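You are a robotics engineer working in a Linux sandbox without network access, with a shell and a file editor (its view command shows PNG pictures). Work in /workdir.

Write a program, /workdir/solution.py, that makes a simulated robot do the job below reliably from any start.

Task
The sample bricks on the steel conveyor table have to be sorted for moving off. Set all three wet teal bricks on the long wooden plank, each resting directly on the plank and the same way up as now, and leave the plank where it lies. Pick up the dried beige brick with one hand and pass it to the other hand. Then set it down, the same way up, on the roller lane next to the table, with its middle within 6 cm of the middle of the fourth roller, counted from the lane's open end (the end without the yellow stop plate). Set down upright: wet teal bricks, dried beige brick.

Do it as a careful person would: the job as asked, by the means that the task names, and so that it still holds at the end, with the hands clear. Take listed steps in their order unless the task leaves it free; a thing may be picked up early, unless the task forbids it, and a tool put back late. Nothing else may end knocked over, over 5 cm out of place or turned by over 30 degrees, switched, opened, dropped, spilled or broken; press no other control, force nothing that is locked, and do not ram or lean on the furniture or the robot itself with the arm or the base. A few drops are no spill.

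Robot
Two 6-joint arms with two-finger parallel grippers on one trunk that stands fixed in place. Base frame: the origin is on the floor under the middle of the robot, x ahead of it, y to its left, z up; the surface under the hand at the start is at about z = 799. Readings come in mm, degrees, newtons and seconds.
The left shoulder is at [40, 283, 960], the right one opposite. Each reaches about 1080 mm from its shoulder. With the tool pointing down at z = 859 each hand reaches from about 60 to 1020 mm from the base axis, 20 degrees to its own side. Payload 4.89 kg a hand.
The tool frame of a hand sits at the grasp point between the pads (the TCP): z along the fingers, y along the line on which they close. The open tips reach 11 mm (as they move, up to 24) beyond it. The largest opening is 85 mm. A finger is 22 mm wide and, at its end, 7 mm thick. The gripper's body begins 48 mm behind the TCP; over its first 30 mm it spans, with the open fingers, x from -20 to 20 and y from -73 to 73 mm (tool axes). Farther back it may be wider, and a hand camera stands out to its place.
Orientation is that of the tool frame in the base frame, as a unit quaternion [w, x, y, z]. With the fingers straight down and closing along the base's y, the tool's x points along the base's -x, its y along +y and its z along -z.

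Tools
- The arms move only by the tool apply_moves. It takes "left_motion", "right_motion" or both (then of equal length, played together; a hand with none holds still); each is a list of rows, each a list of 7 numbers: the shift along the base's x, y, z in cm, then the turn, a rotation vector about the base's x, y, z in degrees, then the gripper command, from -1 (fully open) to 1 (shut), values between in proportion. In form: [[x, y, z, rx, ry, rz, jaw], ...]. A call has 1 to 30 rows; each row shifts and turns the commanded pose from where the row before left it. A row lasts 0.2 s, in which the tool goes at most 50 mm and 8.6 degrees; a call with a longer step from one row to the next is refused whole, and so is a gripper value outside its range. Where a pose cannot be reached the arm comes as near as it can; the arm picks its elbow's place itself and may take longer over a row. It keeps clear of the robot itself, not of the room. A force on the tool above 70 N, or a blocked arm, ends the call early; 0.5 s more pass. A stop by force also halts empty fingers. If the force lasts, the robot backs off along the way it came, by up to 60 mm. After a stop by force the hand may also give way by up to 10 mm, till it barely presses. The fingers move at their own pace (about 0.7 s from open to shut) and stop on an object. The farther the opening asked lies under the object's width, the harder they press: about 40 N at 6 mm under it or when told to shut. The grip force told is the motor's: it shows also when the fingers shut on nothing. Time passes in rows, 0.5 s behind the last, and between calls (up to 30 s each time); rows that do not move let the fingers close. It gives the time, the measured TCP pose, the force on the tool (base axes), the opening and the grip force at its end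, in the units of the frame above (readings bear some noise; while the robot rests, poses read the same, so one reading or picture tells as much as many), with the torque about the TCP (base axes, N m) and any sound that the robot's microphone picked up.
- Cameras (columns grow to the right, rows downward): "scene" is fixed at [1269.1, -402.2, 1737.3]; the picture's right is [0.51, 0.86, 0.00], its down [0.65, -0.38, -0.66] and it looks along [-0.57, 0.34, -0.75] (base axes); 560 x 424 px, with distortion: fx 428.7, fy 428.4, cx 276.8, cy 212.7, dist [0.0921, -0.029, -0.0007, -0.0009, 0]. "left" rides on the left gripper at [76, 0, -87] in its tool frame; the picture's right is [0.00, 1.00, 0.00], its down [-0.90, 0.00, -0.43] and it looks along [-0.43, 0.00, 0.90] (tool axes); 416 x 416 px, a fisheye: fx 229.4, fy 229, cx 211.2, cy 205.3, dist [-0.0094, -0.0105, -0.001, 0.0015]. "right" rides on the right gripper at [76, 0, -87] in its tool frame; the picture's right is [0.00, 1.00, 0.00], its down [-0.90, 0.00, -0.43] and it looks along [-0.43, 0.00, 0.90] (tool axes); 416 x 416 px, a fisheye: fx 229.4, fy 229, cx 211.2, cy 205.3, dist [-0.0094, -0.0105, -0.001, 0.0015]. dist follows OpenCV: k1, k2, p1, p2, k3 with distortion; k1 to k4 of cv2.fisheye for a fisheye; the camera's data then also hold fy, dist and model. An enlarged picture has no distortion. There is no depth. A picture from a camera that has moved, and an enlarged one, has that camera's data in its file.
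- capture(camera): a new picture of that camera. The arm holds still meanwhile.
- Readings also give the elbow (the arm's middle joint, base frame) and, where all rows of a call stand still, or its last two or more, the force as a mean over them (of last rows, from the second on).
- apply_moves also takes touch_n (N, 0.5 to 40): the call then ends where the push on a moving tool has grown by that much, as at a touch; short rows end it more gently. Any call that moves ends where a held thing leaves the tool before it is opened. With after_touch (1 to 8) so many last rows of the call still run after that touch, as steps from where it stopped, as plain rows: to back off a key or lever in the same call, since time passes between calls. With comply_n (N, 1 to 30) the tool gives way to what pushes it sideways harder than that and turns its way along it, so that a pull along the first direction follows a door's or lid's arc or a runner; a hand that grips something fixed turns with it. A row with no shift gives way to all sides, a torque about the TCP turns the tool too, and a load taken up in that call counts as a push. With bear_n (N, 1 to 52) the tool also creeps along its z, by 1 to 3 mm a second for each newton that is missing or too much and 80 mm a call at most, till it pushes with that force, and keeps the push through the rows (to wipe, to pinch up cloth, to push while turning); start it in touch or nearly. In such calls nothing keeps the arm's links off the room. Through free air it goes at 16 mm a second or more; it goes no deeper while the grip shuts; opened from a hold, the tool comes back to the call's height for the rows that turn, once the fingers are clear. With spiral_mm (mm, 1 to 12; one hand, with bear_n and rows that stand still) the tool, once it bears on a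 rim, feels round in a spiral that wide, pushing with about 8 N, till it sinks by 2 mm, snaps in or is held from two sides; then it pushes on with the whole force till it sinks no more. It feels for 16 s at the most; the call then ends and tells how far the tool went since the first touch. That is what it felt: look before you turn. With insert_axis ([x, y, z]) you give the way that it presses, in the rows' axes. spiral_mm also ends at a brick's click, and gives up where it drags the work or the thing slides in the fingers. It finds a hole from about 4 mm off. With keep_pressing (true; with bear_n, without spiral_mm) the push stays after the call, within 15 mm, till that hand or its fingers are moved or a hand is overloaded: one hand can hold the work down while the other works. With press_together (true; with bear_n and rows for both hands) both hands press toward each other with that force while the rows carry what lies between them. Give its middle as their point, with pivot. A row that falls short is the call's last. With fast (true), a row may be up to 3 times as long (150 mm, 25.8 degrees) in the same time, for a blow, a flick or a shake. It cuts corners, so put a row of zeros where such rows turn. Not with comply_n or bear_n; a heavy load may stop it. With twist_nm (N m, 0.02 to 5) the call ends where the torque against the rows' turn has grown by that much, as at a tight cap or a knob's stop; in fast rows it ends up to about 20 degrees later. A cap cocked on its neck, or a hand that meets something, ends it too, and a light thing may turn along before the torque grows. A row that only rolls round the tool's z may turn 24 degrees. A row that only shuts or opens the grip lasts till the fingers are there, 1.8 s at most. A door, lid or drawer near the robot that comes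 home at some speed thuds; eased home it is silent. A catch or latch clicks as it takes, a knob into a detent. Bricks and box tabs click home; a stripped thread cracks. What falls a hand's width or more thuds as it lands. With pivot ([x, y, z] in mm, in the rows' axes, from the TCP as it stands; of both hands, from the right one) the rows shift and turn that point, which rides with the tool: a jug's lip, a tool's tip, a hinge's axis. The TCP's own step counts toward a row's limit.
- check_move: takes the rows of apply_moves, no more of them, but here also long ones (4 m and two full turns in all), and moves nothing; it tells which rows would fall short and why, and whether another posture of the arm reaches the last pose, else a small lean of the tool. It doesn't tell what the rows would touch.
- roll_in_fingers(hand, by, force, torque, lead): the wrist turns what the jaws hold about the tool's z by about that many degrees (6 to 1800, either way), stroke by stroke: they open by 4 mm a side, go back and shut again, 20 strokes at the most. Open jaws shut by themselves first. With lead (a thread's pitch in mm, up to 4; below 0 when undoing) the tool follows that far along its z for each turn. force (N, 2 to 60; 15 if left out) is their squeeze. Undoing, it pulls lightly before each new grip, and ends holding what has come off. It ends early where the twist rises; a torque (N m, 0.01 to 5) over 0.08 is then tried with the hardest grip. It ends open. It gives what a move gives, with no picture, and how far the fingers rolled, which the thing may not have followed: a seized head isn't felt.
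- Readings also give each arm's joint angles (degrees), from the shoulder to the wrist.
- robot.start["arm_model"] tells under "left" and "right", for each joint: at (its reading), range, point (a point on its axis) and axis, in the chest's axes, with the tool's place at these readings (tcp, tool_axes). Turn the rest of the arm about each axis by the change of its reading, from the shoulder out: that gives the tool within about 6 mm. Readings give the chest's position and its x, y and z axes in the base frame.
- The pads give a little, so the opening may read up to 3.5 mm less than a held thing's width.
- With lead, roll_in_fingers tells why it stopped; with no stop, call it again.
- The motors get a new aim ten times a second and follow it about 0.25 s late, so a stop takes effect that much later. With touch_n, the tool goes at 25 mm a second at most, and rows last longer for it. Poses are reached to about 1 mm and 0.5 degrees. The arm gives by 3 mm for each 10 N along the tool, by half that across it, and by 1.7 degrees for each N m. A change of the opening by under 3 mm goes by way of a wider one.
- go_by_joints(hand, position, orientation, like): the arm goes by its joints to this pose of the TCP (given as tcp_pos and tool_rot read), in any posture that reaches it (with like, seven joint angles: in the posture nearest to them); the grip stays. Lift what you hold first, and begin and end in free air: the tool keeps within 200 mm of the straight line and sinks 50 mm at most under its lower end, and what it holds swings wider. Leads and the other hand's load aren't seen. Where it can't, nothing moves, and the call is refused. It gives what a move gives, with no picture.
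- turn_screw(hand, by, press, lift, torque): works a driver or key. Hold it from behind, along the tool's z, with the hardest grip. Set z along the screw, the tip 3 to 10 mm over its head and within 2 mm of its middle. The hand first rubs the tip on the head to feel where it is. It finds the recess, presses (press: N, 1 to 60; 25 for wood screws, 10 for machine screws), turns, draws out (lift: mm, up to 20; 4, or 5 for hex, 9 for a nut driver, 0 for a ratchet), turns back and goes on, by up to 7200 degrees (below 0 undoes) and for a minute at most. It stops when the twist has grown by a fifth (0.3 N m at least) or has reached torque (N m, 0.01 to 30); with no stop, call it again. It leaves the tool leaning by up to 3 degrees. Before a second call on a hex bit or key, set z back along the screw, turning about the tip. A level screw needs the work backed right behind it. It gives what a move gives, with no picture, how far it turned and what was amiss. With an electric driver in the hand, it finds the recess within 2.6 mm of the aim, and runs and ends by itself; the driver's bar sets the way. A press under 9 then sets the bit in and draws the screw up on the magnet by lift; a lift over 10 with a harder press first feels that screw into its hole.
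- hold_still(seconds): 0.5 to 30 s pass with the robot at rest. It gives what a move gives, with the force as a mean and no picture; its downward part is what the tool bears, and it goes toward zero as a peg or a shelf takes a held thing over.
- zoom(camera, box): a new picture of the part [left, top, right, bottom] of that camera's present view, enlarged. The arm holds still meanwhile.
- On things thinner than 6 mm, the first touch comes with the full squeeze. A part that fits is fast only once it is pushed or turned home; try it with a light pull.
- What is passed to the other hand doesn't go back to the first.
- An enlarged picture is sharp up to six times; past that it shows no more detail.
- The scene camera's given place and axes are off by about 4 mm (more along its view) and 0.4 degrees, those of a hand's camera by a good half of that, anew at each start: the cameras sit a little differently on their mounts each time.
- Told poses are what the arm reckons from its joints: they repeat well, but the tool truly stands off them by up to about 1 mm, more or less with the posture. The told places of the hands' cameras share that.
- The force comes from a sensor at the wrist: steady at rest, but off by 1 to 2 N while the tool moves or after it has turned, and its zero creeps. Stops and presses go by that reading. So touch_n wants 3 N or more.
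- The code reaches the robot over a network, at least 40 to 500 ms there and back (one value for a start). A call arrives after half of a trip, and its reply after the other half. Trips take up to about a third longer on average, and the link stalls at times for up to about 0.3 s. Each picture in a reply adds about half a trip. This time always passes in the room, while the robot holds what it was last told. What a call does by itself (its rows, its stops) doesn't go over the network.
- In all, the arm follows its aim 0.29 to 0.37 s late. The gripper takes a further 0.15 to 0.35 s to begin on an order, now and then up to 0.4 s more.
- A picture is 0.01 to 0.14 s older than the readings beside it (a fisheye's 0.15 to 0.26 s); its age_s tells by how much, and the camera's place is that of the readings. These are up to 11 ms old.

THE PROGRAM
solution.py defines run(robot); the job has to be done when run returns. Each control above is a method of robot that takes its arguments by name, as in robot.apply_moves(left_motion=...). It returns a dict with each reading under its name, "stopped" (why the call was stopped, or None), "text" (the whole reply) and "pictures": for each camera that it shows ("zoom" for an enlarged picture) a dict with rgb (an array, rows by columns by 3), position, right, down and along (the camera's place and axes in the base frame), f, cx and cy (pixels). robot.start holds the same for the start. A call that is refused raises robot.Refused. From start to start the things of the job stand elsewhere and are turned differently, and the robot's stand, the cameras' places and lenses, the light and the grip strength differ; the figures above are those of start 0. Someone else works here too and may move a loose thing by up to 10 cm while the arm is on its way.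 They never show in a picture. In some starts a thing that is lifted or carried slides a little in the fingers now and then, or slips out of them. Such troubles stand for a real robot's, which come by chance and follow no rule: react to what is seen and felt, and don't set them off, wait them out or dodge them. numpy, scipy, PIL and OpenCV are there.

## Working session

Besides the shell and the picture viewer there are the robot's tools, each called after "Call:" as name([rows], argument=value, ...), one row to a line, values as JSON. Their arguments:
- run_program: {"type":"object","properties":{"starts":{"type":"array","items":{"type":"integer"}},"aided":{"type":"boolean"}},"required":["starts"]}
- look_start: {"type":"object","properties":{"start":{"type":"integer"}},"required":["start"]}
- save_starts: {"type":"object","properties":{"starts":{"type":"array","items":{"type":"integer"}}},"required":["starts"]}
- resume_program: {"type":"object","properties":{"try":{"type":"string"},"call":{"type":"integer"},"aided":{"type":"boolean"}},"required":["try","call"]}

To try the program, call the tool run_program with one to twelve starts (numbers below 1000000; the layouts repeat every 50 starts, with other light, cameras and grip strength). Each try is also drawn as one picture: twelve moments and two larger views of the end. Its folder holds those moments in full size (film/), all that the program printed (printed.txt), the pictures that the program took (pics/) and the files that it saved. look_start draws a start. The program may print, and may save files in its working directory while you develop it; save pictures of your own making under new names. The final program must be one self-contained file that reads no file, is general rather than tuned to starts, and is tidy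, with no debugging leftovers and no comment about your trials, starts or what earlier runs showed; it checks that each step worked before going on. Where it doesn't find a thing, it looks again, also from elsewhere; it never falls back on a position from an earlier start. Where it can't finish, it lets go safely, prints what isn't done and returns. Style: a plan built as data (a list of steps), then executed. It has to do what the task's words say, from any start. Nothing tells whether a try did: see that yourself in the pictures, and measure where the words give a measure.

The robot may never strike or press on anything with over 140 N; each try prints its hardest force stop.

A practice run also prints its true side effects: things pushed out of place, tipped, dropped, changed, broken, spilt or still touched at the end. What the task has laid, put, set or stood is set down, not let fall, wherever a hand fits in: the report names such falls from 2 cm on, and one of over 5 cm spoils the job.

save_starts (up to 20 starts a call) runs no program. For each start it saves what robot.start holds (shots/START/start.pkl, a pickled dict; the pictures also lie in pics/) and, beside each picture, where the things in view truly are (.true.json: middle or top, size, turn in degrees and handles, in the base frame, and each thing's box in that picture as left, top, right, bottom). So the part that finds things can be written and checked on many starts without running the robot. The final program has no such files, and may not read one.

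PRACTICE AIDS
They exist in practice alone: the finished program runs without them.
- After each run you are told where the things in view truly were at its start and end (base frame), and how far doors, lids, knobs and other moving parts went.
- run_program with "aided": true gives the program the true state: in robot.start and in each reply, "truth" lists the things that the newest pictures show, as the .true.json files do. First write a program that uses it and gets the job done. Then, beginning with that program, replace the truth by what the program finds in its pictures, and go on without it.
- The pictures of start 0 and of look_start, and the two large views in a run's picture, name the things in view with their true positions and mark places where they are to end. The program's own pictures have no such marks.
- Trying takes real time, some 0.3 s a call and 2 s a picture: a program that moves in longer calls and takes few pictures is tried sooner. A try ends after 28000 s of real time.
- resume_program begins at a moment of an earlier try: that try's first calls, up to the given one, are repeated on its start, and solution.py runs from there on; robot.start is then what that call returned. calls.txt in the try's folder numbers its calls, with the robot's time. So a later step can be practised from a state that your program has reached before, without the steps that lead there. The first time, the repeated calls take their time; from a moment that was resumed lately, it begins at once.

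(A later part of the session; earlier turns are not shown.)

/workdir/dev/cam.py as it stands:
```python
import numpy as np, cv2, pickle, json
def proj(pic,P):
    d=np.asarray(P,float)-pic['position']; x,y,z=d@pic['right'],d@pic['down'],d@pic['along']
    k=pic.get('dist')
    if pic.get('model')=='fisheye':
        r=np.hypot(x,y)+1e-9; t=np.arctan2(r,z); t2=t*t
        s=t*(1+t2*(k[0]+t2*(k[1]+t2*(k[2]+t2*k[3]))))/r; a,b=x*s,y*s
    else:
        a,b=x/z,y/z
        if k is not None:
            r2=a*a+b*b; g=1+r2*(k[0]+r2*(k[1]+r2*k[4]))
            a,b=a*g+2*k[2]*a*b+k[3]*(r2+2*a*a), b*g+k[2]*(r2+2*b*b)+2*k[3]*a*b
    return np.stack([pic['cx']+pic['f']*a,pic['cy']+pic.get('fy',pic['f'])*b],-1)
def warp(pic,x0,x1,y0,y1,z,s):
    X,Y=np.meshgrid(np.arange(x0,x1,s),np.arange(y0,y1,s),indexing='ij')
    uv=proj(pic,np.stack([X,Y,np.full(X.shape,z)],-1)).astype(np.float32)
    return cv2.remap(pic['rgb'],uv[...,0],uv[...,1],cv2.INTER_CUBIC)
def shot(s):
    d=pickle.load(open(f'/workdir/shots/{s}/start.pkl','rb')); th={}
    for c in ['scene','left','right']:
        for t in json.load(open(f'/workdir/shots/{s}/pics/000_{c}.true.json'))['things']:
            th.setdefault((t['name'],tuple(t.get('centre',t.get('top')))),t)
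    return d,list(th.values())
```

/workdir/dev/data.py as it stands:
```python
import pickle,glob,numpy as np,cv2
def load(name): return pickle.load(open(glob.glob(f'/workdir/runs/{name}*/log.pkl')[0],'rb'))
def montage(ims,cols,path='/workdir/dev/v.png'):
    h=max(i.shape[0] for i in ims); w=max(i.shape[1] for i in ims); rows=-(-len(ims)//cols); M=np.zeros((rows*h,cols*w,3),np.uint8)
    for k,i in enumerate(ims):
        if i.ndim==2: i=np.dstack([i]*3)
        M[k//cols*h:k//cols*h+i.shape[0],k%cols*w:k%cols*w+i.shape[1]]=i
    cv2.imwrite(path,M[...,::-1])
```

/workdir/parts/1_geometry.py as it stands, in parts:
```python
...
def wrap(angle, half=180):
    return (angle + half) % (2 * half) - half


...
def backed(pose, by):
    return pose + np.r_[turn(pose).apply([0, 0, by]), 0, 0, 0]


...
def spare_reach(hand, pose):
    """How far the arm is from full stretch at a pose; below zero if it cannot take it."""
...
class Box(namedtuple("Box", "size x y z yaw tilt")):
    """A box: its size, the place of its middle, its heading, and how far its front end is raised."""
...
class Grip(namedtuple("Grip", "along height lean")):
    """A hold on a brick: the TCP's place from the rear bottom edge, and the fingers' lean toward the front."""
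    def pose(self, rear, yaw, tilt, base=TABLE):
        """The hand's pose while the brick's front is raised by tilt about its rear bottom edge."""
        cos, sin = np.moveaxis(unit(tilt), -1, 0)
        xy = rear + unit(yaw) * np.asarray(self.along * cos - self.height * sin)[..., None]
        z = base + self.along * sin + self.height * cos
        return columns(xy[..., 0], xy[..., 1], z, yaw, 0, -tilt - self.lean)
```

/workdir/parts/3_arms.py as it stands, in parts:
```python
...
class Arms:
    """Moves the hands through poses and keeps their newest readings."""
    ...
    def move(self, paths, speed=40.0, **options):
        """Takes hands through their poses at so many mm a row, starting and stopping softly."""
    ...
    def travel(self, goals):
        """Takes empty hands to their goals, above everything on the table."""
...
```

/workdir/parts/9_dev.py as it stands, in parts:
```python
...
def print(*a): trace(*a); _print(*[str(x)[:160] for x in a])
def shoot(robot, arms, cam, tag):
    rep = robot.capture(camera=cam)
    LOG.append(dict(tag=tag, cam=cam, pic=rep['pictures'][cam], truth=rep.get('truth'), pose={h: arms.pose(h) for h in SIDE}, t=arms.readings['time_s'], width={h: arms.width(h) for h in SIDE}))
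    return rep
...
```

View /workdir/dev/v.png

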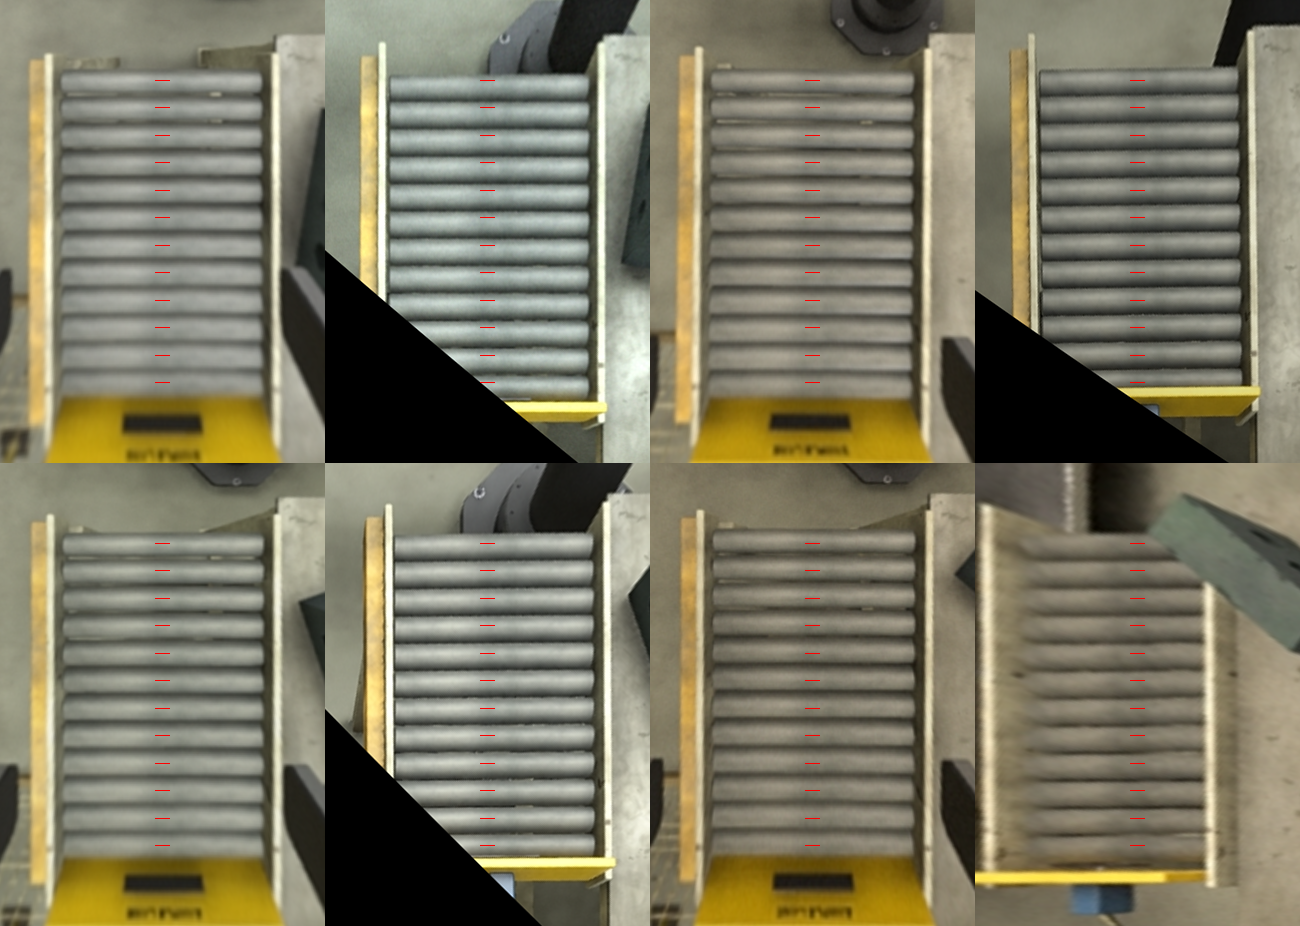

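```bash
cd /workdir; for s in 2 5 6 22 14 9; do echo "== $s"; grep -v '^ *$' runs/011_start$s/printed.txt | grep -E 'load_wet|close_on' | cut -c1-200 | sed -n '1,6p'; done
```

```text
== 2
25 close_on:469 l [670.1 231.3 898.  -16.2   0.   -0.1] F [-0.3 -1.3  0.1] M [0.89, 0.1, -0.14] w 76.0 g 27.4 | [589.0, 255.0, 860.0] y-16.0 t0 in [-84.6   0.1 -37.8] 
28 load_wet_:491 l [639.9 240.8 947.1 -16.1  -0.3 -13.2] F [ -2.3   2.1 -25.4] M [0.12, 0.05, -0.21] w 76.0 g 27.4 | [570.0, 261.0, 889.0] y-16.0 t14 in [-84.1   0.3 -40. ] 
34 load_wet_:494 l [747.7 184.3 948.5 -15.8   0.  -14.3] F [ -5.    0.7 -25.1] M [0.03, 0.13, 0.09] w 76.0 g 27.4 | [678.0, 203.0, 888.0] y-16.0 t14 in [-84.8  -0.9 -40.9] 
39 load_wet_:494 l [736.6 311.4 953.8  29.7  -0.1 -15.3] F [  4.8   5.1 -16.5] M [-0.46, 0.13, -0.08] w 76.0 g 27.7 | [675.0, 276.0, 890.0] y30.0 t14 in [-85.4  -0.1 -42.8] 
44 load_wet_:494 l [653.6 163.5 948.5   0.5   0.2 -14.6] F [  0.3  -0.7 -21.5] M [0.08, 0.2, -0.06] w 76.0 g 27.4 | [580.0, 162.0, 885.0] y1.0 t12 in [-87.2  -1.1 -42.9] 
50 load_wet_:498 l [832.9 165.4 978.   -0.1   0.  -24.7] F [ -4.5  -0.3 -25.8] M [-0.1, 0.05, 0.01] w 76.0 g 27.3 | [772.0, 165.0, 903.0] y0.0 t22 in [-86.7  -0.6 -42.7] 
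== 5
20 close_on:469 l [688.9 324.4 897.5 -23.3  -0.4   0.2] F [-0.5  1.4  1. ] M [-0.83, 0.03, 0.15] w 75.9 g 26.1 | [611.0, 358.0, 860.0] y-23.0 t0 in [-84.7   0.3 -37.7] 
24 load_wet_:491 l [660.5 338.2 949.4 -22.8  -0.1 -13.9] F [ -2.3   1.  -25.9] M [0.1, 0.07, -0.01] w 75.9 g 25.4 | [594.0, 366.0, 891.0] y-23.0 t15 in [-84.    0.  -39.4] 
27 load_wet_:494 l [678.4 406.7 949.    0.3   0.3 -13.9] F [  2.4  -0.8 -20.4] M [-0.1, 0.21, 0.03] w 75.9 g 26.1 | [606.0, 407.0, 890.0] y0.0 t14 in [-84.4   0.3 -39.9] 
34 load_wet_:498 l [957.1 407.6 974.2  -0.2   0.  -24.6] F [ -4.    0.2 -26.3] M [-0.14, 0.41, -0.07] w 75.9 g 26.0 | [894.0, 408.0, 904.0] y0.0 t23 in [-86.6   0.1 -37.6] 
37 load_wet_:500 l [1016.4  407.8  925.5   -0.2   -0.1  -22. ] F [ -5.7  -0.9 -17.2] M [0.01, 0.52, 0.02] w 75.9 g 26.2 | [934.0, 408.0, 882.0] y0.0 t0 in [-92.7  -0.1  -9.4] 
66 close_on:469 l [717.5 104.2 898.  -11.9  -0.1   0.1] F [ 0.  -0.4 -0.3] M [0.8, 0.08, -0.08] w 75.9 g 25.6 | [634.0, 122.0, 860.0] y168.0 t0 in [-85.3   0.2 -38.2] 
== 6
19 close_on:469 l [654.3 536.5 897.1 -24.    0.   -0.2] F [-0.3  0.5  1.8] M [-0.81, 0.04, -0.22] w 75.9 g 26.9 | [577.0, 571.0, 860.0] y-24.0 t0 in [-84.8   0.  -36.8] 
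23 load_wet_:491 l [625.6 549.7 948.3 -24.1  -0.2 -13.4] F [ -3.1   0.8 -24.7] M [0.13, 0.2, 0.04] w 75.9 g 27.0 | [559.0, 579.0, 890.0] y-24.0 t14 in [-84.3  -0.2 -39.8] 
26 load_wet_:494 l [645.6 622.5 951.1   0.2   0.1 -14.3] F [  1.8  -1.6 -20.3] M [0.46, -0.23, 0.12] w 75.9 g 26.7 | [573.0, 622.0, 891.0] y0.0 t15 in [-85.2  -0.3 -40.4] 
31 load_wet_:498 l [823.2 622.6 974.2  -0.    0.  -24.5] F [ -6.2  -0.9 -26.3] M [0.02, 0.02, 0.09] w 75.9 g 26.5 | [760.0, 623.0, 904.0] y0.0 t22 in [-86.6   0.4 -37.7] 
36 load_wet_:500 l [882.6 622.5 924.5  -0.2   0.   -0.6] F [ -7.3   0.5 -18.9] M [-0.08, 0.08, -0.03] w 75.9 g 26.7 | [797.0, 623.0, 882.0] y0.0 t0 in [-86.    0.2 -41.6] 
66 close_on:469 l [649.7 262.4 897.6  -3.9  -0.3  -0.4] F [ 0.1 -0.4 -0.3] M [0.66, -0.06, 0.11] w 75.9 g 27.0 | [565.0, 268.0, 860.0] y176.0 t0 in [-85.1   0.  -37.1] 
== 22
20 close_on:469 l [654.5 294.6 898.2  -0.   -0.3  -0.3] F [ 1.2 -1.1 -0.1] M [0.39, 0.25, -0.66] w 76.0 g 31.9 | [570.0, 295.0, 860.0] y0.0 t0 in [-84.7   0.6 -37.7] 
23 load_wet_:491 l [624.8 295.4 943.   -0.1  -0.2 -13.6] F [ -4.3  -1.3 -24.8] M [0.14, -0.06, 0.11] w 76.0 g 31.8 | [551.0, 295.0, 887.0] y0.0 t13 in [-84.9  -0.4 -37.1] 
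25 load_wet_:494 l [625.3 289.2 946.   -2.   -0.2 -13.8] F [ -2.3  -2.3 -26.3] M [0.15, -0.09, 0.3] w 76.0 g 31.7 | [553.0, 292.0, 888.0] y-2.0 t14 in [-84.1   0.5 -39.1] 
30 load_wet_:498 l [798.8 283.1 984.5  -2.1   0.2 -25. ] F [ -4.2   0.6 -28. ] M [-0.01, 0.04, 0.26] w 76.0 g 31.8 | [741.0, 285.0, 911.0] y-2.0 t27 in [-83.4  -0.5 -42.2] 
35 load_wet_:500 l [861.5 280.1 925.   -2.1   0.2  -0.5] F [ 6.2  0.3 -9.2] M [0.04, 0.26, -0.02] w 76.0 g 31.9 | [778.0, 283.0, 883.0] y-2.0 t1 in [-83.9  -0.3 -41.3] 
61 close_on:469 l [613.4 430.3 897.8 -88.4  -0.2   0. ] F [-0.8 -1.   0.2] M [0.93, 0.13, -0.09] w 76.0 g 31.8 | [611.0, 516.0, 860.0] y92.0 t0 in [-85.7   0.1 -37.8] 
== 14
23 close_on:469 l [644.1 359.8 897.8  -2.7  -0.4   0.3] F [-0.9  1.1  1.1] M [-0.8, 0.06, -0.51] w 75.9 g 31.6 | [559.0, 364.0, 860.0] y177.0 t0 in [-85.    0.3 -38.3] 
27 load_wet_:491 l [612.2 360.  947.   -3.2   0.2 -13.5] F [ -1.4  -2.8 -24.3] M [0.07, 0.08, 0.4] w 75.9 g 31.8 | [539.0, 364.0, 889.0] y177.0 t14 in [-84.9  -0.3 -39.2] 
29 load_wet_:494 l [650.7 375.5 946.8   2.    0.1 -14.1] F [ -2.3   2.3 -25. ] M [-0.44, -0.19, -0.15] w 75.9 g 31.5 | [577.0, 373.0, 888.0] y-178.0 t14 in [-85.9  -0.1 -39. ] 
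35 load_wet_:498 l [798.9 380.2 978.6   1.8  -0.  -24.6] F [ -2.6   0.8 -25.4] M [0.15, 0.46, -0.21] w 75.9 g 32.0 | [738.0, 379.0, 907.0] y-178.0 t24 in [-85.2   0.7 -39.8] 
40 load_wet_:500 l [857.9 382.8 926.1   1.8   0.1  -0.7] F [ -6.4   1.2 -17.5] M [-0.16, 0.27, -0.06] w 75.9 g 31.9 | [772.0, 380.0, 883.0] y-178.0 t1 in [-86.5  -0.1 -42.1] 
73 close_on:469 l [618.2 613.3 898.6  37.8  -0.2   0.2] F [ 0.6 -0.8  1. ] M [-0.61, -0.25, 0.36] w 75.9 g 31.5 | [551.0, 561.0, 860.0] y-142.0 t0 in [-85.    0.  -38.9] 
== 9
21 close_on:469 l [793.2 220.3 898.2   2.1   0.    0.1] F [ 0.  -0.1  0.9] M [-0.12, 0.18, -0.02] w 75.9 g 23.1 | [721.0, 218.0, 860.0] y-178.0 t0 in [-72.2   0.3 -38.3] 
24 load_wet_:491 l [760.5 219.2 943.2   1.9   0.1 -13.2] F [ -4.4   0.  -28. ] M [0.07, -0.08, -0.07] w 75.9 g 22.8 | [699.0, 217.0, 888.0] y-178.0 t13 in [-72.5  -0.3 -39.7] 
30 load_wet_:494 l [881.3 363.1 946.5  28.7   0.  -14.4] F [ -3.9  -3.1 -26.3] M [0.07, 0.13, 0.03] w 75.9 g 23.0 | [825.0, 332.0, 885.0] y-151.0 t12 in [-77.6  -0.2 -43.6] 
36 load_wet_:494 l [906.  224.  948.  -23.   -0.  -14.8] F [  1.6   0.9 -24.5] M [-0.28, -0.21, 0.12] w 75.9 g 22.8 | [847.0, 249.0, 883.0] y157.0 t11 in [-78.5  -0.  -46.5] 
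42 load_wet_:494 l [713.3 327.  950.6 -31.8   0.1 -15.4] F [  5.4  -3.2 -20.8] M [-0.32, -0.33, 0.12] w 75.9 g 22.5 | [659.0, 360.0, 884.0] y148.0 t11 in [-78.9  -0.7 -47.3] 
47 load_wet_:494 l [843.2 420.9 947.2  -0.   -0.1 -14.4] F [ -4.3   0.5 -27. ] M [-0.0, 0.07, -0.01] w 75.9 g 22.9 | [777.0, 421.0, 879.0] y180.0 t9 in [-81.    0.2 -49.6] 
```

```bash
cd /workdir; grep -v '^ *$' runs/011_start14/printed.txt | cut -c1-260 | awk 'NR>28' | grep -v survey | head -70
```

```text
190 lift_drie:521 l [525.2 836.5 947.1 -18.1   0.3  -0.2] F [ -1.1   0.3 -30.7] M [-0.01, -0.11, 0.0] w 71.0 g 31.8 | [527.0, 837.0, 902.0] y162.0 t24 in [  1.4   0.8 -45.1] 
192 lift_drie:522 l [525.6 835.5 961.5 -18.1  -0.1   0.1] F [ -0.4  -0.3 -30.7] M [0.1, 0.0, 0.0] w 71.0 g 31.5 | [526.0, 836.0, 917.0] y162.0 t25 in [  0.3   0.7 -44.5] 
198 bring_to_:531 l [473.4 614.2 970.2 -38.4  -0.1   0.1] F [ -1.2  -0.8 -29.1] M [0.22, -0.05, 0.02] w 71.0 g 31.8 | [474.0, 614.0, 925.0] y142.0 t25 in [  0.6   0.3 -45.2] 
201 bring_to_:531 l [473.2 529.3 970.6 -46.4   0.1  -0.2] F [  0.1  -1.1 -29.2] M [0.17, 0.13, 0.01] w 71.0 g 31.2 | [474.0, 529.0, 921.0] y134.0 t24 in [  0.6   0.3 -49.6] stopped in row 10 (left hand): the force on the tool passed its limit at 70 N (the read
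Could not bring the dried brick to the right hand: stopped in row 10 (left hand): the force on the tool passed its limit at 70 N (the readings are from after the stop); the commanded pose is now the measured one
203 relax:377 l [473.2 529.8 961.4 -46.4   0.1  -0.2] F [  0.1  -1.4 -29.3] M [0.14, 0.17, 0.02] w 71.0 g 31.9 | [474.0, 530.0, 912.0] y134.0 t24 in [  0.2   0.6 -49.4] 
205 relax:377 l [473.1 529.5 952.6 -46.4   0.1  -0.2] F [ -0.7  -1.6 -29.2] M [0.24, 0.13, 0.04] w 71.0 g 31.4 | [474.0, 530.0, 903.0] y134.0 t24 in [  0.1   0.9 -49.6] 
207 relax:377 l [473.  529.9 947.1 -46.4   0.1  -0.6] F [ -2.2   2.1 -19.3] M [-0.07, -0.14, -0.05] w 71.0 g 32.0 | [475.0, 529.0, 897.0] y134.0 t22 in [  1.5   0.7 -50.1] 
209 relax:377 l [472.6 529.1 939.8 -46.4   0.1  -0.6] F [ -1.    0.  -24.9] M [0.19, -0.08, 0.09] w 71.0 g 32.0 | [477.0, 526.0, 890.0] y134.0 t17 in [  4.8   0.9 -49.9] 
211 relax:377 l [472.2 529.6 932.3 -46.3   0.1  -0.6] F [ -0.1   0.3 -25.1] M [0.19, -0.05, 0.18] w 71.0 g 31.9 | [478.0, 524.0, 882.0] y134.0 t13 in [  7.6   0.2 -50.4] 
213 relax:377 l [472.2 529.5 925.3 -46.3   0.1  -0.5] F [ -3.2  -0.5 -21.9] M [0.31, -0.08, -0.02] w 71.0 g 31.2 | [480.0, 523.0, 875.0] y134.0 t9 in [  9.7   1.1 -50.4] 
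215 relax:377 l [472.2 529.7 918.7 -46.4   0.1  -0.5] F [  0.2  -0.3 -26. ] M [0.06, 0.19, -0.01] w 71.0 g 31.6 | [481.0, 521.0, 869.0] y134.0 t6 in [ 12.    0.3 -49.8] 
217 relax:377 l [472.2 529.5 910.8 -46.3   0.1  -0.6] F [  0.    0.  -23.2] M [0.07, -0.01, 0.15] w 71.0 g 31.4 | [483.0, 519.0, 861.0] y134.0 t2 in [ 14.6   0.5 -49.9] 
220 relax:377 l [472.  529.2 906.1 -46.3   0.1  -0.5] F [ -1.9   0.2 -21. ] M [0.11, -0.06, 0.11] w 71.0 g 32.0 | [484.0, 518.0, 856.0] y134.0 t0 in [ 16.    0.9 -50.2] 
222 relax:377 l [472.  529.  906.2 -46.3   0.2  -0.2] F [-1.1 -1.  -2.4] M [0.33, 0.04, 0.03] w 71.0 g 32.0 | [484.0, 518.0, 856.0] y134.0 t0 in [ 16.1   0.9 -50.3] 
254 close_on:469 l [468.8 531.8 895.2 -46.1  -0.2 -27.1] F [-4.2 -3.   3.1] M [-0.65, -0.23, -0.1] w 71.8 g 31.8 | [483.0, 518.0, 856.0] y134.0 t0 in [ -0.2   0.8 -43.9] 
261 lift_drie:521 l [484.2 518.6 947.1 -45.9   0.2  -0.1] F [ -0.8   0.8 -30.9] M [0.02, -0.04, -0.01] w 71.0 g 31.3 | [487.0, 517.0, 903.0] y134.0 t21 in [  3.1   0.8 -44.1] 
263 lift_drie:522 l [482.7 518.2 961.5 -45.9   0.1   0. ] F [ -0.7  -0.2 -31. ] M [0.11, 0.07, -0.01] w 71.0 g 31.6 | [486.0, 517.0, 917.0] y134.0 t21 in [  3.2   1.5 -44.5] 
269 bring_to_:531 l [474.1 300.1 970.6 -67.6  -0.1   0.1] F [ -0.3  -0.1 -30.7] M [0.07, 0.09, 0.01] w 71.0 g 31.0 | [476.0, 297.0, 926.0] y113.0 t21 in [  3.7   0.6 -44.6] 
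274 bring_to_:531 l [474.2  69.9 970.3 -90.2  -0.1   0.1] F [ -0.7  -1.1 -29.9] M [0.09, 0.29, 0.03] w 71.0 g 31.1 | [475.0, 67.0, 926.0] y90.0 t21 in [  3.    0.9 -44.3] 
279 pass_drie:538 l [474.4  70.3 969.8 -90.2  -0.2   0.1] F [  0.1  -1.2 -30.2] M [0.02, 0.28, 0.01] w 71.0 g 31.6 | [475.0, 67.0, 925.0] y90.0 t21 in [  3.4   0.8 -44.8] 
280 pass_drie:539 l [474.3  70.4 969.8 -90.2  -0.2   0.1] F [  0.6  -1.6 -31.1] M [-0.07, 0.31, 0.02] w 71.0 g 31.5 | [475.0, 67.0, 925.0] y90.0 t21 in [  3.5   0.9 -44.8] 
   held [ 0.9 -3.  -1.3] 90.0 21 [474.1  70.  927.3 -90.2  -0.1  27. ]
286 pass_drie:542 l [474.3  70.2 969.8 -90.2  -0.2   0.1] F [  0.6  -0.6 -30. ] M [-0.07, 0.18, 0.02] w 71.0 g 31.9 | [475.0, 67.0, 926.0] y90.0 t21 in [  3.3   0.9 -43.8] 
288 close_on:469 l [474.4  70.1 969.7 -90.2  -0.2   0.1] F [ -0.1  -1.7 -30.7] M [-0.16, 0.24, 0.1] w 71.0 g 31.1 | [475.0, 67.0, 925.0] y90.0 t21 in [  3.2   0.8 -44.7] 
288 close_on:469 r [475.   34.9 954.5  90.1   0.3 -48.3] F [ 1.4  0.1 -1. ] M [0.04, -0.23, 0.11] w 71.0 g 31.7 | [475.0, 67.0, 925.0] y90.0 t21 in [ -0.6  -0.2 -43.6] 
294 pass_drie:552 l [473.8 102.3 954.7 -90.4   0.2 -47. ] F [ -1.2  -3.1 -25.8] M [-0.16, 0.63, -0.09] w 71.0 g 31.9 | [475.0, 69.0, 924.0] y90.0 t22 in [  0.2   1.4 -45.3] 
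294 pass_drie:552 r [474.4  66.4 967.3  89.7   0.3  -0.6] F [ 3.8  0.9 -8.5] M [0.19, -0.32, 0.04] w 71.0 g 31.8 | [475.0, 69.0, 924.0] y90.0 t22 in [  2.1  -0.8 -43.3] 
296 relax:377 l [474.1 102.2 950.2 -90.5   0.1 -47.5] F [ -1.7  -2.7 -13.6] M [0.0, 0.48, 0.02] w 71.0 g 31.7 | [475.0, 68.0, 920.0] y90.0 t22 in [  0.9   1.1 -45.6] 
296 relax:377 r [474.8  66.  963.   89.7   0.3  -0.3] F [  3.4   0.2 -19.5] M [0.17, -0.03, -0.04] w 71.0 g 32.3 | [475.0, 68.0, 920.0] y90.0 t22 in [  1.8  -0.4 -43. ] 
298 relax:377 l [473.8 102.6 947.9 -90.5  -0.1 -47.8] F [ 0.7 -3.4 -4. ] M [-0.02, 0.2, -0.29] w 71.0 g 31.7 | [475.0, 69.0, 918.0] y90.0 t22 in [  0.4   1.5 -45. ] 
298 relax:377 r [474.4  66.3 960.8  89.7   0.4  -0.1] F [  1.5   0.8 -28.8] M [0.43, -0.03, 0.14] w 71.0 g 31.3 | [475.0, 69.0, 918.0] y90.0 t22 in [  2.6  -0.9 -42.8] 
299 relax:377 l [474.4 102.3 947.  -90.4  -0.  -47.9] F [-0.6 -3.9 -1.7] M [0.13, 0.31, -0.15] w 71.0 g 32.0 | [475.0, 68.0, 917.0] y90.0 t22 in [  0.7   0.8 -45.6] 
299 relax:377 r [474.9  66.3 960.2  89.7   0.4  -0.1] F [  2.5   0.7 -31.6] M [0.39, 0.16, -0.08] w 71.0 g 31.3 | [475.0, 68.0, 917.0] y90.0 t22 in [  1.6  -0.4 -43.2] 
302 release:382 r [474.6  66.4 960.3  89.8   0.2  -0.1] F [  0.7   0.5 -32.6] M [0.1, 0.15, 0.07] w 71.0 g 31.7 | [475.0, 68.0, 917.0] y90.0 t22 in [  1.5  -0.6 -43.3] 
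304 release:383 r [474.6  66.4 960.3  89.8   0.2  -0.1] F [  1.9   0.4 -33.4] M [0.27, 0.14, 0.05] w 71.0 g 31.9 | [475.0, 68.0, 917.0] y90.0 t22 in [  1.5  -0.6 -43.3] 
309 pass_drie:556 r [474.7  66.4 960.3  89.8   0.2  -0.1] F [  0.9  -0.2 -32.7] M [0.11, 0.06, 0.05] w 71.0 g 31.7 | [475.0, 68.0, 917.0] y90.0 t22 in [  1.5  -0.5 -43.3] 
314 set_on_la:564 r [474.5  37.4 977.9  45.9  -0.    0.3] F [  1.3   2.  -33.1] M [-0.11, 0.37, 0.1] w 71.0 g 32.3 | [476.0, 39.0, 935.0] y46.0 t22 in [  2.4   0.  -42.9] 
320 set_on_la:564 r [474.1   8.5 978.6   0.   -0.1   0.1] F [ -0.5   2.7 -34.5] M [-0.36, 0.01, 0.16] w 71.0 g 31.6 | [476.0, 8.0, 935.0] y0.0 t22 in [  2.   -0.4 -43.6] 
323 set_on_la:565 r [475.2  10.8 998.7   0.   -0.1   0.2] F [  0.    2.2 -35.5] M [-0.3, -0.03, 0.15] w 71.0 g 31.6 | [477.0, 11.0, 956.0] y0.0 t22 in [  2.    0.3 -42.7] 
328 set_on_la:572 r [ 537.7 -160.8  999.4   -0.     0.     0.2] F [  0.5   2.8 -33.7] M [-0.42, 0.04, 0.15] w 71.0 g 31.8 | [539.0, -161.0, 956.0] y0.0 t22 in [  1.5  -0.2 -43.4] 
332 set_on_la:572 r [ 576.7 -266.7 1000.3   -0.3   -0.2   -0.1] F [ -0.5   2.2 -34.9] M [-0.29, -0.1, 0.15] w 71.0 g 31.3 | [578.0, -267.0, 950.0] y-1.0 t22 in [  1.2  -0.1 -50.3] stopped in row 13 (right hand): the force on the tool passed its limit at 70 N (
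Could not set the dried brick on the lane: stopped in row 13 (right hand): the force on the tool passed its limit at 70 N (the readings are from after the stop); the commanded pose is now the measured one
333 release:382 r [ 576.  -266.4  999.2   -0.3   -0.2   -0.1] F [ -0.3   1.3 -34.5] M [-0.16, -0.08, 0.14] w 71.0 g 32.0 | [578.0, -267.0, 949.0] y-1.0 t22 in [  1.9  -0.4 -50.2] 
335 release:383 r [ 576.1 -266.4  999.2   -0.3   -0.2   -0.1] F [  0.3   2.  -34.3] M [-0.25, -0.0, 0.16] w 71.0 g 31.5 | [578.0, -267.0, 949.0] y-1.0 t22 in [  1.8  -0.4 -50.2] 
338 relax:377 r [ 576.  -265.6  989.1   -0.3   -0.2   -0.1] F [  0.4   1.7 -33.7] M [-0.2, 0.05, 0.18] w 71.0 g 31.3 | [578.0, -266.0, 939.0] y-1.0 t22 in [  1.9  -0.2 -50.1] 
340 relax:377 r [ 576.5 -266.   979.4   -0.3   -0.2   -0. ] F [  0.4   2.4 -33.9] M [-0.31, 0.03, 0.17] w 71.0 g 31.7 | [578.0, -266.0, 929.0] y-1.0 t22 in [  1.5   0.2 -50.4] 
342 relax:377 r [ 576.3 -265.1  969.2   -0.3   -0.2   -0.1] F [  0.    1.8 -34. ] M [-0.23, -0.05, 0.17] w 71.0 g 31.9 | [578.0, -266.0, 919.0] y-1.0 t22 in [  1.6  -0.7 -50.2] 
344 relax:377 r [ 576.3 -265.2  958.6   -0.3   -0.2   -0. ] F [ -0.1   2.2 -32.8] M [-0.29, -0.04, 0.18] w 71.0 g 32.0 | [578.0, -266.0, 908.0] y-1.0 t22 in [  1.7  -0.6 -50.6] 
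347 relax:377 r [ 576.3 -264.5  949.5   -0.3   -0.2   -0. ] F [  0.5   1.9 -33.9] M [-0.24, 0.02, 0.18] w 71.0 g 31.8 | [578.0, -265.0, 899.0] y-1.0 t22 in [  1.7  -0.3 -50.5] 
349 relax:377 r [ 576.  -264.4  940.    -0.5   -0.1   -0.3] F [  0.6   0.8 -31.5] M [-0.1, -0.17, 0.15] w 71.0 g 31.9 | [578.0, -265.0, 890.0] y-1.0 t22 in [  1.7  -0.5 -50. ] 
351 relax:377 r [ 575.4 -264.8  935.    -0.3    0.1   -0.6] F [ -5.4   0.2 -20.8] M [-0.11, -0.24, 0.19] w 71.0 g 32.1 | [579.0, -265.0, 885.0] y0.0 t20 in [  3.1  -0.3 -50. ] 
353 relax:377 r [ 573.2 -265.1  933.2   -0.2    0.1   -0.5] F [-13.8  -3.4  -7.9] M [-0.15, -0.12, 0.24] w 71.0 g 31.5 | [577.0, -265.0, 883.0] y0.0 t18 in [  3.4   0.  -50.2] 
355 relax:377 r [ 569.8 -265.3  930.8   -0.1    0.    -0.2] F [-16.7  -1.7  -6.9] M [-0.16, -0.12, 0.29] w 71.0 g 31.7 | [575.0, -265.0, 881.0] y0.0 t17 in [  5.    0.3 -49.8] 
357 relax:377 r [ 567.4 -265.   928.6   -0.1    0.    -0.2] F [-16.   -0.8  -6.8] M [-0.39, -0.08, 0.22] w 71.0 g 31.6 | [573.0, -265.0, 879.0] y0.0 t15 in [  5.4   0.  -49.6] 
359 relax:377 r [ 565.1 -265.   926.6   -0.1    0.    -0.2] F [-15.5  -0.4  -7.6] M [0.08, -0.04, 0.2] w 71.0 g 31.7 | [572.0, -265.0, 876.0] y0.0 t14 in [  6.7   0.  -50.6] 
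361 relax:377 r [ 562.4 -265.1  924.1   -0.1    0.    -0.2] F [-17.   -0.1  -7.8] M [-0.44, 0.01, 0.53] w 71.0 g 31.5 | [570.0, -265.0, 874.0] y0.0 t12 in [  7.4   0.1 -50.1] 
362 relax:377 r [ 559.9 -264.9  921.2   -0.1    0.    -0.2] F [-17.7   0.5  -8.9] M [-0.1, -0.15, 0.3] w 71.0 g 32.0 | [568.0, -265.0, 871.0] y0.0 t10 in [  7.9  -0.1 -50.2] 
364 relax:377 r [ 556.9 -264.8  917.9   -0.1    0.    -0.2] F [-16.6   1.6 -11.4] M [-0.57, -0.03, -0.08] w 71.0 g 31.5 | [566.0, -265.0, 868.0] y0.0 t8 in [  8.9  -0.2 -49.9] 
366 relax:377 r [ 554.2 -264.7  912.9   -0.1   -0.1    0.1] F [-18.8  -2.  -11.5] M [0.06, 0.05, 0.29] w 71.0 g 31.8 | [565.0, -265.0, 864.0] y0.0 t5 in [ 10.9  -0.2 -48.9] 
368 relax:377 r [ 553.7 -264.5  906.    -0.1    0.    -0.2] F [ -6.2   2.6 -24.4] M [0.03, -0.29, 0.37] w 71.0 g 32.1 | [566.0, -265.0, 857.0] y0.0 t1 in [ 12.1  -0.5 -49. ] 
370 relax:377 r [ 555.  -264.7  905.3   -0.3   -0.1   -0.3] F [ -2.8  -2.3 -10.6] M [-0.03, -0.43, 0.21] w 71.0 g 32.6 | [568.0, -265.0, 856.0] y0.0 t0 in [ 12.7  -0.1 -49.4] 
372 relax:377 r [ 555.  -264.8  904.9   -0.3   -0.2   -0.3] F [ 1.2  0.5 -0.7] M [0.46, -0.03, 0.43] w 71.0 g 31.7 | [568.0, -265.0, 856.0] y0.0 t0 in [ 12.7   0.1 -49. ] 
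402 close_on:469 l [ 546.9 -265.   894.7   -0.1    0.1  -27.1] F [-6.1  5.   0.9] M [-0.13, 0.25, 0.4] w 71.8 g 31.5 | [567.0, -265.0, 856.0] y0.0 t0 in [  0.3  -0.1 -43.6] 
410 lift_drie:521 l [ 567.2 -265.5  947.9   -0.     0.     0. ] F [ -1.2   0.6 -30.7] M [-0.06, -0.12, 0.01] w 71.0 g 32.2 | [569.0, -266.0, 904.0] y0.0 t23 in [  1.8  -0.5 -43.9] 
412 lift_drie:522 l [ 567.5 -264.4  961.    -0.     0.     0. ] F [ -0.8   0.1 -31.3] M [0.01, -0.07, 0.01] w 71.0 g 31.2 | [570.0, -265.0, 917.0] y0.0 t23 in [  2.5  -0.6 -44. ] 
419 bring_to_:531 l [ 473.7 -128.8  970.7  -36.2   -0.1    0.1] F [  0.7  -1.5 -31.2] M [0.13, 0.12, -0.01] w 71.0 g 31.4 | [475.0, -130.0, 927.0] y-36.0 t23 in [  1.8  -0.1 -43.7] 
425 bring_to_:531 l [473.7  69.3 971.4 -88.3  -0.2   0. ] F [  0.5  -3.3 -29.4] M [-0.03, 0.53, 0.02] w 71.0 g 31.1 | [475.0, 68.0, 923.0] y-88.0 t23 in [  1.3   1.4 -48.4] stopped in row 27 (left hand): the force on the tool passed its limit at 70 N (the read
Could not bring the dried brick to the right hand: stopped in row 27 (left hand): the force on the tool passed its limit at 70 N (the readings are from after the stop); the commanded pose is now the measured one
428 relax:377 l [473.6  68.  961.9 -88.4  -0.2   0.1] F [  1.3  -3.2 -29.2] M [-0.15, 0.45, 0.06] w 71.0 g 31.4 | [475.0, 67.0, 914.0] y-88.0 t23 in [  1.1   1.6 -47.9] 
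```

```bash
cd /workdir/dev; cat > t.py <<'E'
from vtest import *
from cam import shot
for p in [(660,80,1250,-80,0,0),(660,640,1250,80,0,0),(700,380,1250,0,0,-12),(640,150,1270,20,0,0),(640,600,1270,-20,0,0),(520,100,1200,40,0,-15),(560,800,1200,-40,0,-10),(660,720,1250,70,0,0)]: print(p,spare_reach('left',p))
for p in [(560,-350,1200,0,0,0),(520,-250,1220,30,0,-10),(620,-300,1230,0,0,-8)]: print(p,spare_reach('right',p))
for s in range(30):
    d,tr=shot(s); g=lambda n:[np.array(t['centre'][:2]) for t in tr if t['name']==n]
    r4=g('fourth lane roller')[0]
    print(s,r4,'plank',g('wooden plank')[0]-r4,'dry',g('dried brick')[0]-r4,'wet',*sorted([w-r4 for w in g('wet brick')],key=lambda w:w[1]),'cam',np.array(d['pictures']['scene']['position']).round(), [t['axis'] for t in tr if t['name']=='fourth lane roller'][0])
E
python3 t.py
```

```text
(660, 80, 1250, -80, 0, 0) 32.54527248687509
(660, 640, 1250, 80, 0, 0) 69.67345600768078
(700, 380, 1250, 0, 0, -12) 120.94639480978674
(640, 150, 1270, 20, 0, 0) 54.81038258964486
(640, 600, 1270, -20, 0, 0) 77.34884695479786
(520, 100, 1200, 40, 0, -15) 184.0602877864327
(560, 800, 1200, -40, 0, -10) 120.37053022687496
(660, 720, 1250, 70, 0, 0) 46.540467005309665
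(560, -350, 1200, 0, 0, 0) 199.00791898689977
(520, -250, 1220, 30, 0, -10) 232.20889271473607
(620, -300, 1230, 0, 0, -8) 164.73867091682905
0 [ 557. -380.] plank [332. 630.] dry [-29. 985.] wet [ 73. 290.] [-20. 467.] [ 24. 718.] cam [1269. -402. 1737.] [0.0, 1.0, 0.0]
1 [ 607. -330.] plank [188. 630.] dry [ -9. 941.] wet [-72. 320.] [-58. 518.] [-72. 680.] cam [1265. -103. 1821.] [0.0, 1.0, 0.0]
2 [ 607. -330.] plank [223. 755.] dry [  17. 1026.] wet [ 65. 287.] [-18. 585.] [-20. 754.] cam [1249. -636. 2054.] [0.0, 1.0, 0.0]
3 [ 657. -330.] plank [246. 709.] dry [  -9. 1068.] wet [ 39. 266.] [ 26. 546.] [-26. 805.] cam [1197. -468. 1773.] [0.0, 1.0, 0.0]
4 [ 607. -380.] plank [223. 818.] dry [ -57. 1143.] wet [-54. 339.] [-37. 688.] [-33. 959.] cam [1511.  227. 1755.] [0.0, 1.0, 0.0]
5 [ 657. -330.] plank [298. 630.] dry [  21. 1047.] wet [ 73. 260.] [-23. 452.] [-46. 688.] cam [1296. -145. 1901.] [0.0, 1.0, 0.0]
6 [ 607. -330.] plank [213. 823.] dry [  30. 1229.] wet [-35. 437.] [-42. 598.] [-30. 901.] cam [1270. -336. 1834.] [0.0, 1.0, 0.0]
7 [ 657. -380.] plank [223. 733.] dry [   1. 1023.] wet [-36. 313.] [ -2. 511.] [-43. 761.] cam [1112. -430. 1853.] [0.0, 1.0, 0.0]
8 [ 607. -380.] plank [210. 622.] dry [  84. 1135.] wet [-31. 454.] [-37. 667.] [-60. 855.] cam [1290. -291. 1838.] [0.0, 1.0, 0.0]
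9 [ 657. -330.] plank [331. 630.] dry [106. 926.] wet [ 71. 320.] [ 36. 422.] [ 64. 548.] cam [1537.   35. 1688.] [0.0, 1.0, 0.0]
10 [ 557. -330.] plank [228. 644.] dry [ -12. 1057.] wet [-34. 335.] [-18. 513.] [-22. 775.] cam [1338. -138. 1750.] [0.0, 1.0, 0.0]
11 [ 607. -330.] plank [330. 704.] dry [ -27. 1051.] wet [  8. 329.] [ 56. 500.] [ 34. 714.] cam [1470. -190. 1715.] [0.0, 1.0, 0.0]
12 [ 607. -330.] plank [223. 727.] dry [  7. 909.] wet [  6. 343.] [-19. 570.] [-59. 746.] cam [1349. -188. 1755.] [0.0, 1.0, 0.0]
13 [ 657. -330.] plank [223. 591.] dry [-61. 858.] wet [-53. 354.] [-37. 461.] [-16. 642.] cam [1112. -599. 1645.] [0.0, 1.0, 0.0]
14 [ 557. -330.] plank [238. 710.] dry [ -32. 1165.] wet [ 21. 473.] [  2. 694.] [ -6. 891.] cam [1223. -451. 1728.] [0.0, 1.0, 0.0]
15 [ 657. -330.] plank [223. 598.] dry [ 58. 891.] wet [-15. 271.] [-36. 439.] [-64. 611.] cam [1376.  195. 1777.] [0.0, 1.0, 0.0]
16 [ 557. -380.] plank [279. 716.] dry [-24. 940.] wet [ -4. 282.] [-55. 458.] [ 13. 739.] cam [1267.  113. 1871.] [0.0, 1.0, 0.0]
17 [ 557. -330.] plank [223. 547.] dry [  9. 929.] wet [-37. 237.] [-49. 363.] [-42. 617.] cam [1245. -317. 1711.] [0.0, 1.0, 0.0]
18 [ 607. -330.] plank [223. 810.] dry [  32. 1213.] wet [-13. 530.] [-59. 703.] [-44. 918.] cam [1241. -292. 1881.] [0.0, 1.0, 0.0]
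19 [ 607. -330.] plank [223. 677.] dry [-19. 962.] wet [-37. 367.] [ -6. 544.] [-54. 794.] cam [1306. -339. 1692.] [0.0, 1.0, 0.0]
20 [ 607. -330.] plank [216. 637.] dry [ -60. 1040.] wet [-22. 321.] [-60. 635.] [-36. 790.] cam [1122. -542. 2187.] [0.0, 1.0, 0.0]
21 [ 607. -380.] plank [223. 738.] dry [ -2. 980.] wet [-56. 392.] [-37. 608.] [ -5. 753.] cam [1281. -187. 1835.] [0.0, 1.0, 0.0]
22 [ 607. -330.] plank [193. 717.] dry [  -6. 1153.] wet [-27. 338.] [-37. 625.] [  4. 846.] cam [ 974. 1076. 1736.] [0.0, 1.0, 0.0]
23 [ 657. -280.] plank [308. 630.] dry [  72. 1066.] wet [ 79. 335.] [ 43. 561.] [ 81. 804.] cam [ 861. -581. 1766.] [0.0, 1.0, 0.0]
24 [ 607. -330.] plank [223. 556.] dry [-37. 967.] wet [-11. 270.] [-23. 411.] [-53. 653.] cam [ 943. -780. 2041.] [0.0, 1.0, 0.0]
25 [ 557. -380.] plank [223. 561.] dry [-66. 874.] wet [-48. 308.] [-59. 449.] [ 85. 749.] cam [1200.  388. 1763.] [0.0, 1.0, 0.0]
26 [ 607. -380.] plank [313. 630.] dry [  75. 1053.] wet [ 39. 343.] [ -2. 534.] [ 20. 872.] cam [1062. -508. 1816.] [0.0, 1.0, 0.0]
27 [ 607. -380.] plank [223. 584.] dry [  7. 830.] wet [-13. 247.] [ -1. 427.] [-37. 634.] cam [1479.  -60. 1572.] [0.0, 1.0, 0.0]
28 [ 557. -380.] plank [223. 550.] dry [-50. 828.] wet [-26. 298.] [ -8. 478.] [-52. 598.] cam [ 994. -652. 1643.] [0.0, 1.0, 0.0]
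29 [ 557. -380.] plank [237. 722.] dry [  29. 1101.] wet [ 22. 336.] [-40. 554.] [-53. 854.] cam [1626.  348. 2075.] [0.0, 1.0, 0.0]
```

```bash
cd /workdir; cat > dev/gather.py <<'E'

def run(robot):
    arms = Arms(robot); T = []
    def look(cam, tag):
        T.extend(shoot(robot, arms, cam, tag)['truth'])
    def go(goals):
        arms.travel(goals)
    go({'left': [660, 80, 1250, -80, 0, 0], 'right': [560, -350, 1200, 0, 0, 0]}); look('left', 'A'); look('right', 'R1')
    go({'left': [700, 380, 1250, 0, 0, -12], 'right': [520, -250, 1220, 30, 0, -10]}); look('left', 'C'); look('right', 'R2')
    go({'left': [660, 660, 1250, 80, 0, 0], 'right': [380, -450, 1200, 0, 0, 0]}); look('left', 'B'); look('scene', 'S')
    B = []
    for t in T:
        if 'brick' in t['name'] and not any(np.linalg.norm(b.middle - t['centre']) < 20 for b in B):
            B.append(Box(np.array(t['size']), *t['centre'], wrap(t['yaw'], 90), 0.))
    B.sort(key=lambda b: -b.y)
    for b in [B[0], B[1 + int(abs(B[0].x)) % 3]]:
        g = Grip(212, 98, 0) if b.size[0] > 250 else Grip(119.5 - 19.5, 56.5 + 38.3, 27)
        for h in (130, 45):
            goal = backed(g.pose(b.rear, b.yaw, 0), h)
            arms.travel({'left': goal}) if h > 100 else arms.move({'left': [goal]})
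            look('left', f'check{h}')
E
cd parts; cat 1_geometry.py 3_arms.py ../dev/gather.py 9_dev.py > ../solution.py; cd ..; python3 -c "import solution"
```

```text
(no output)
```

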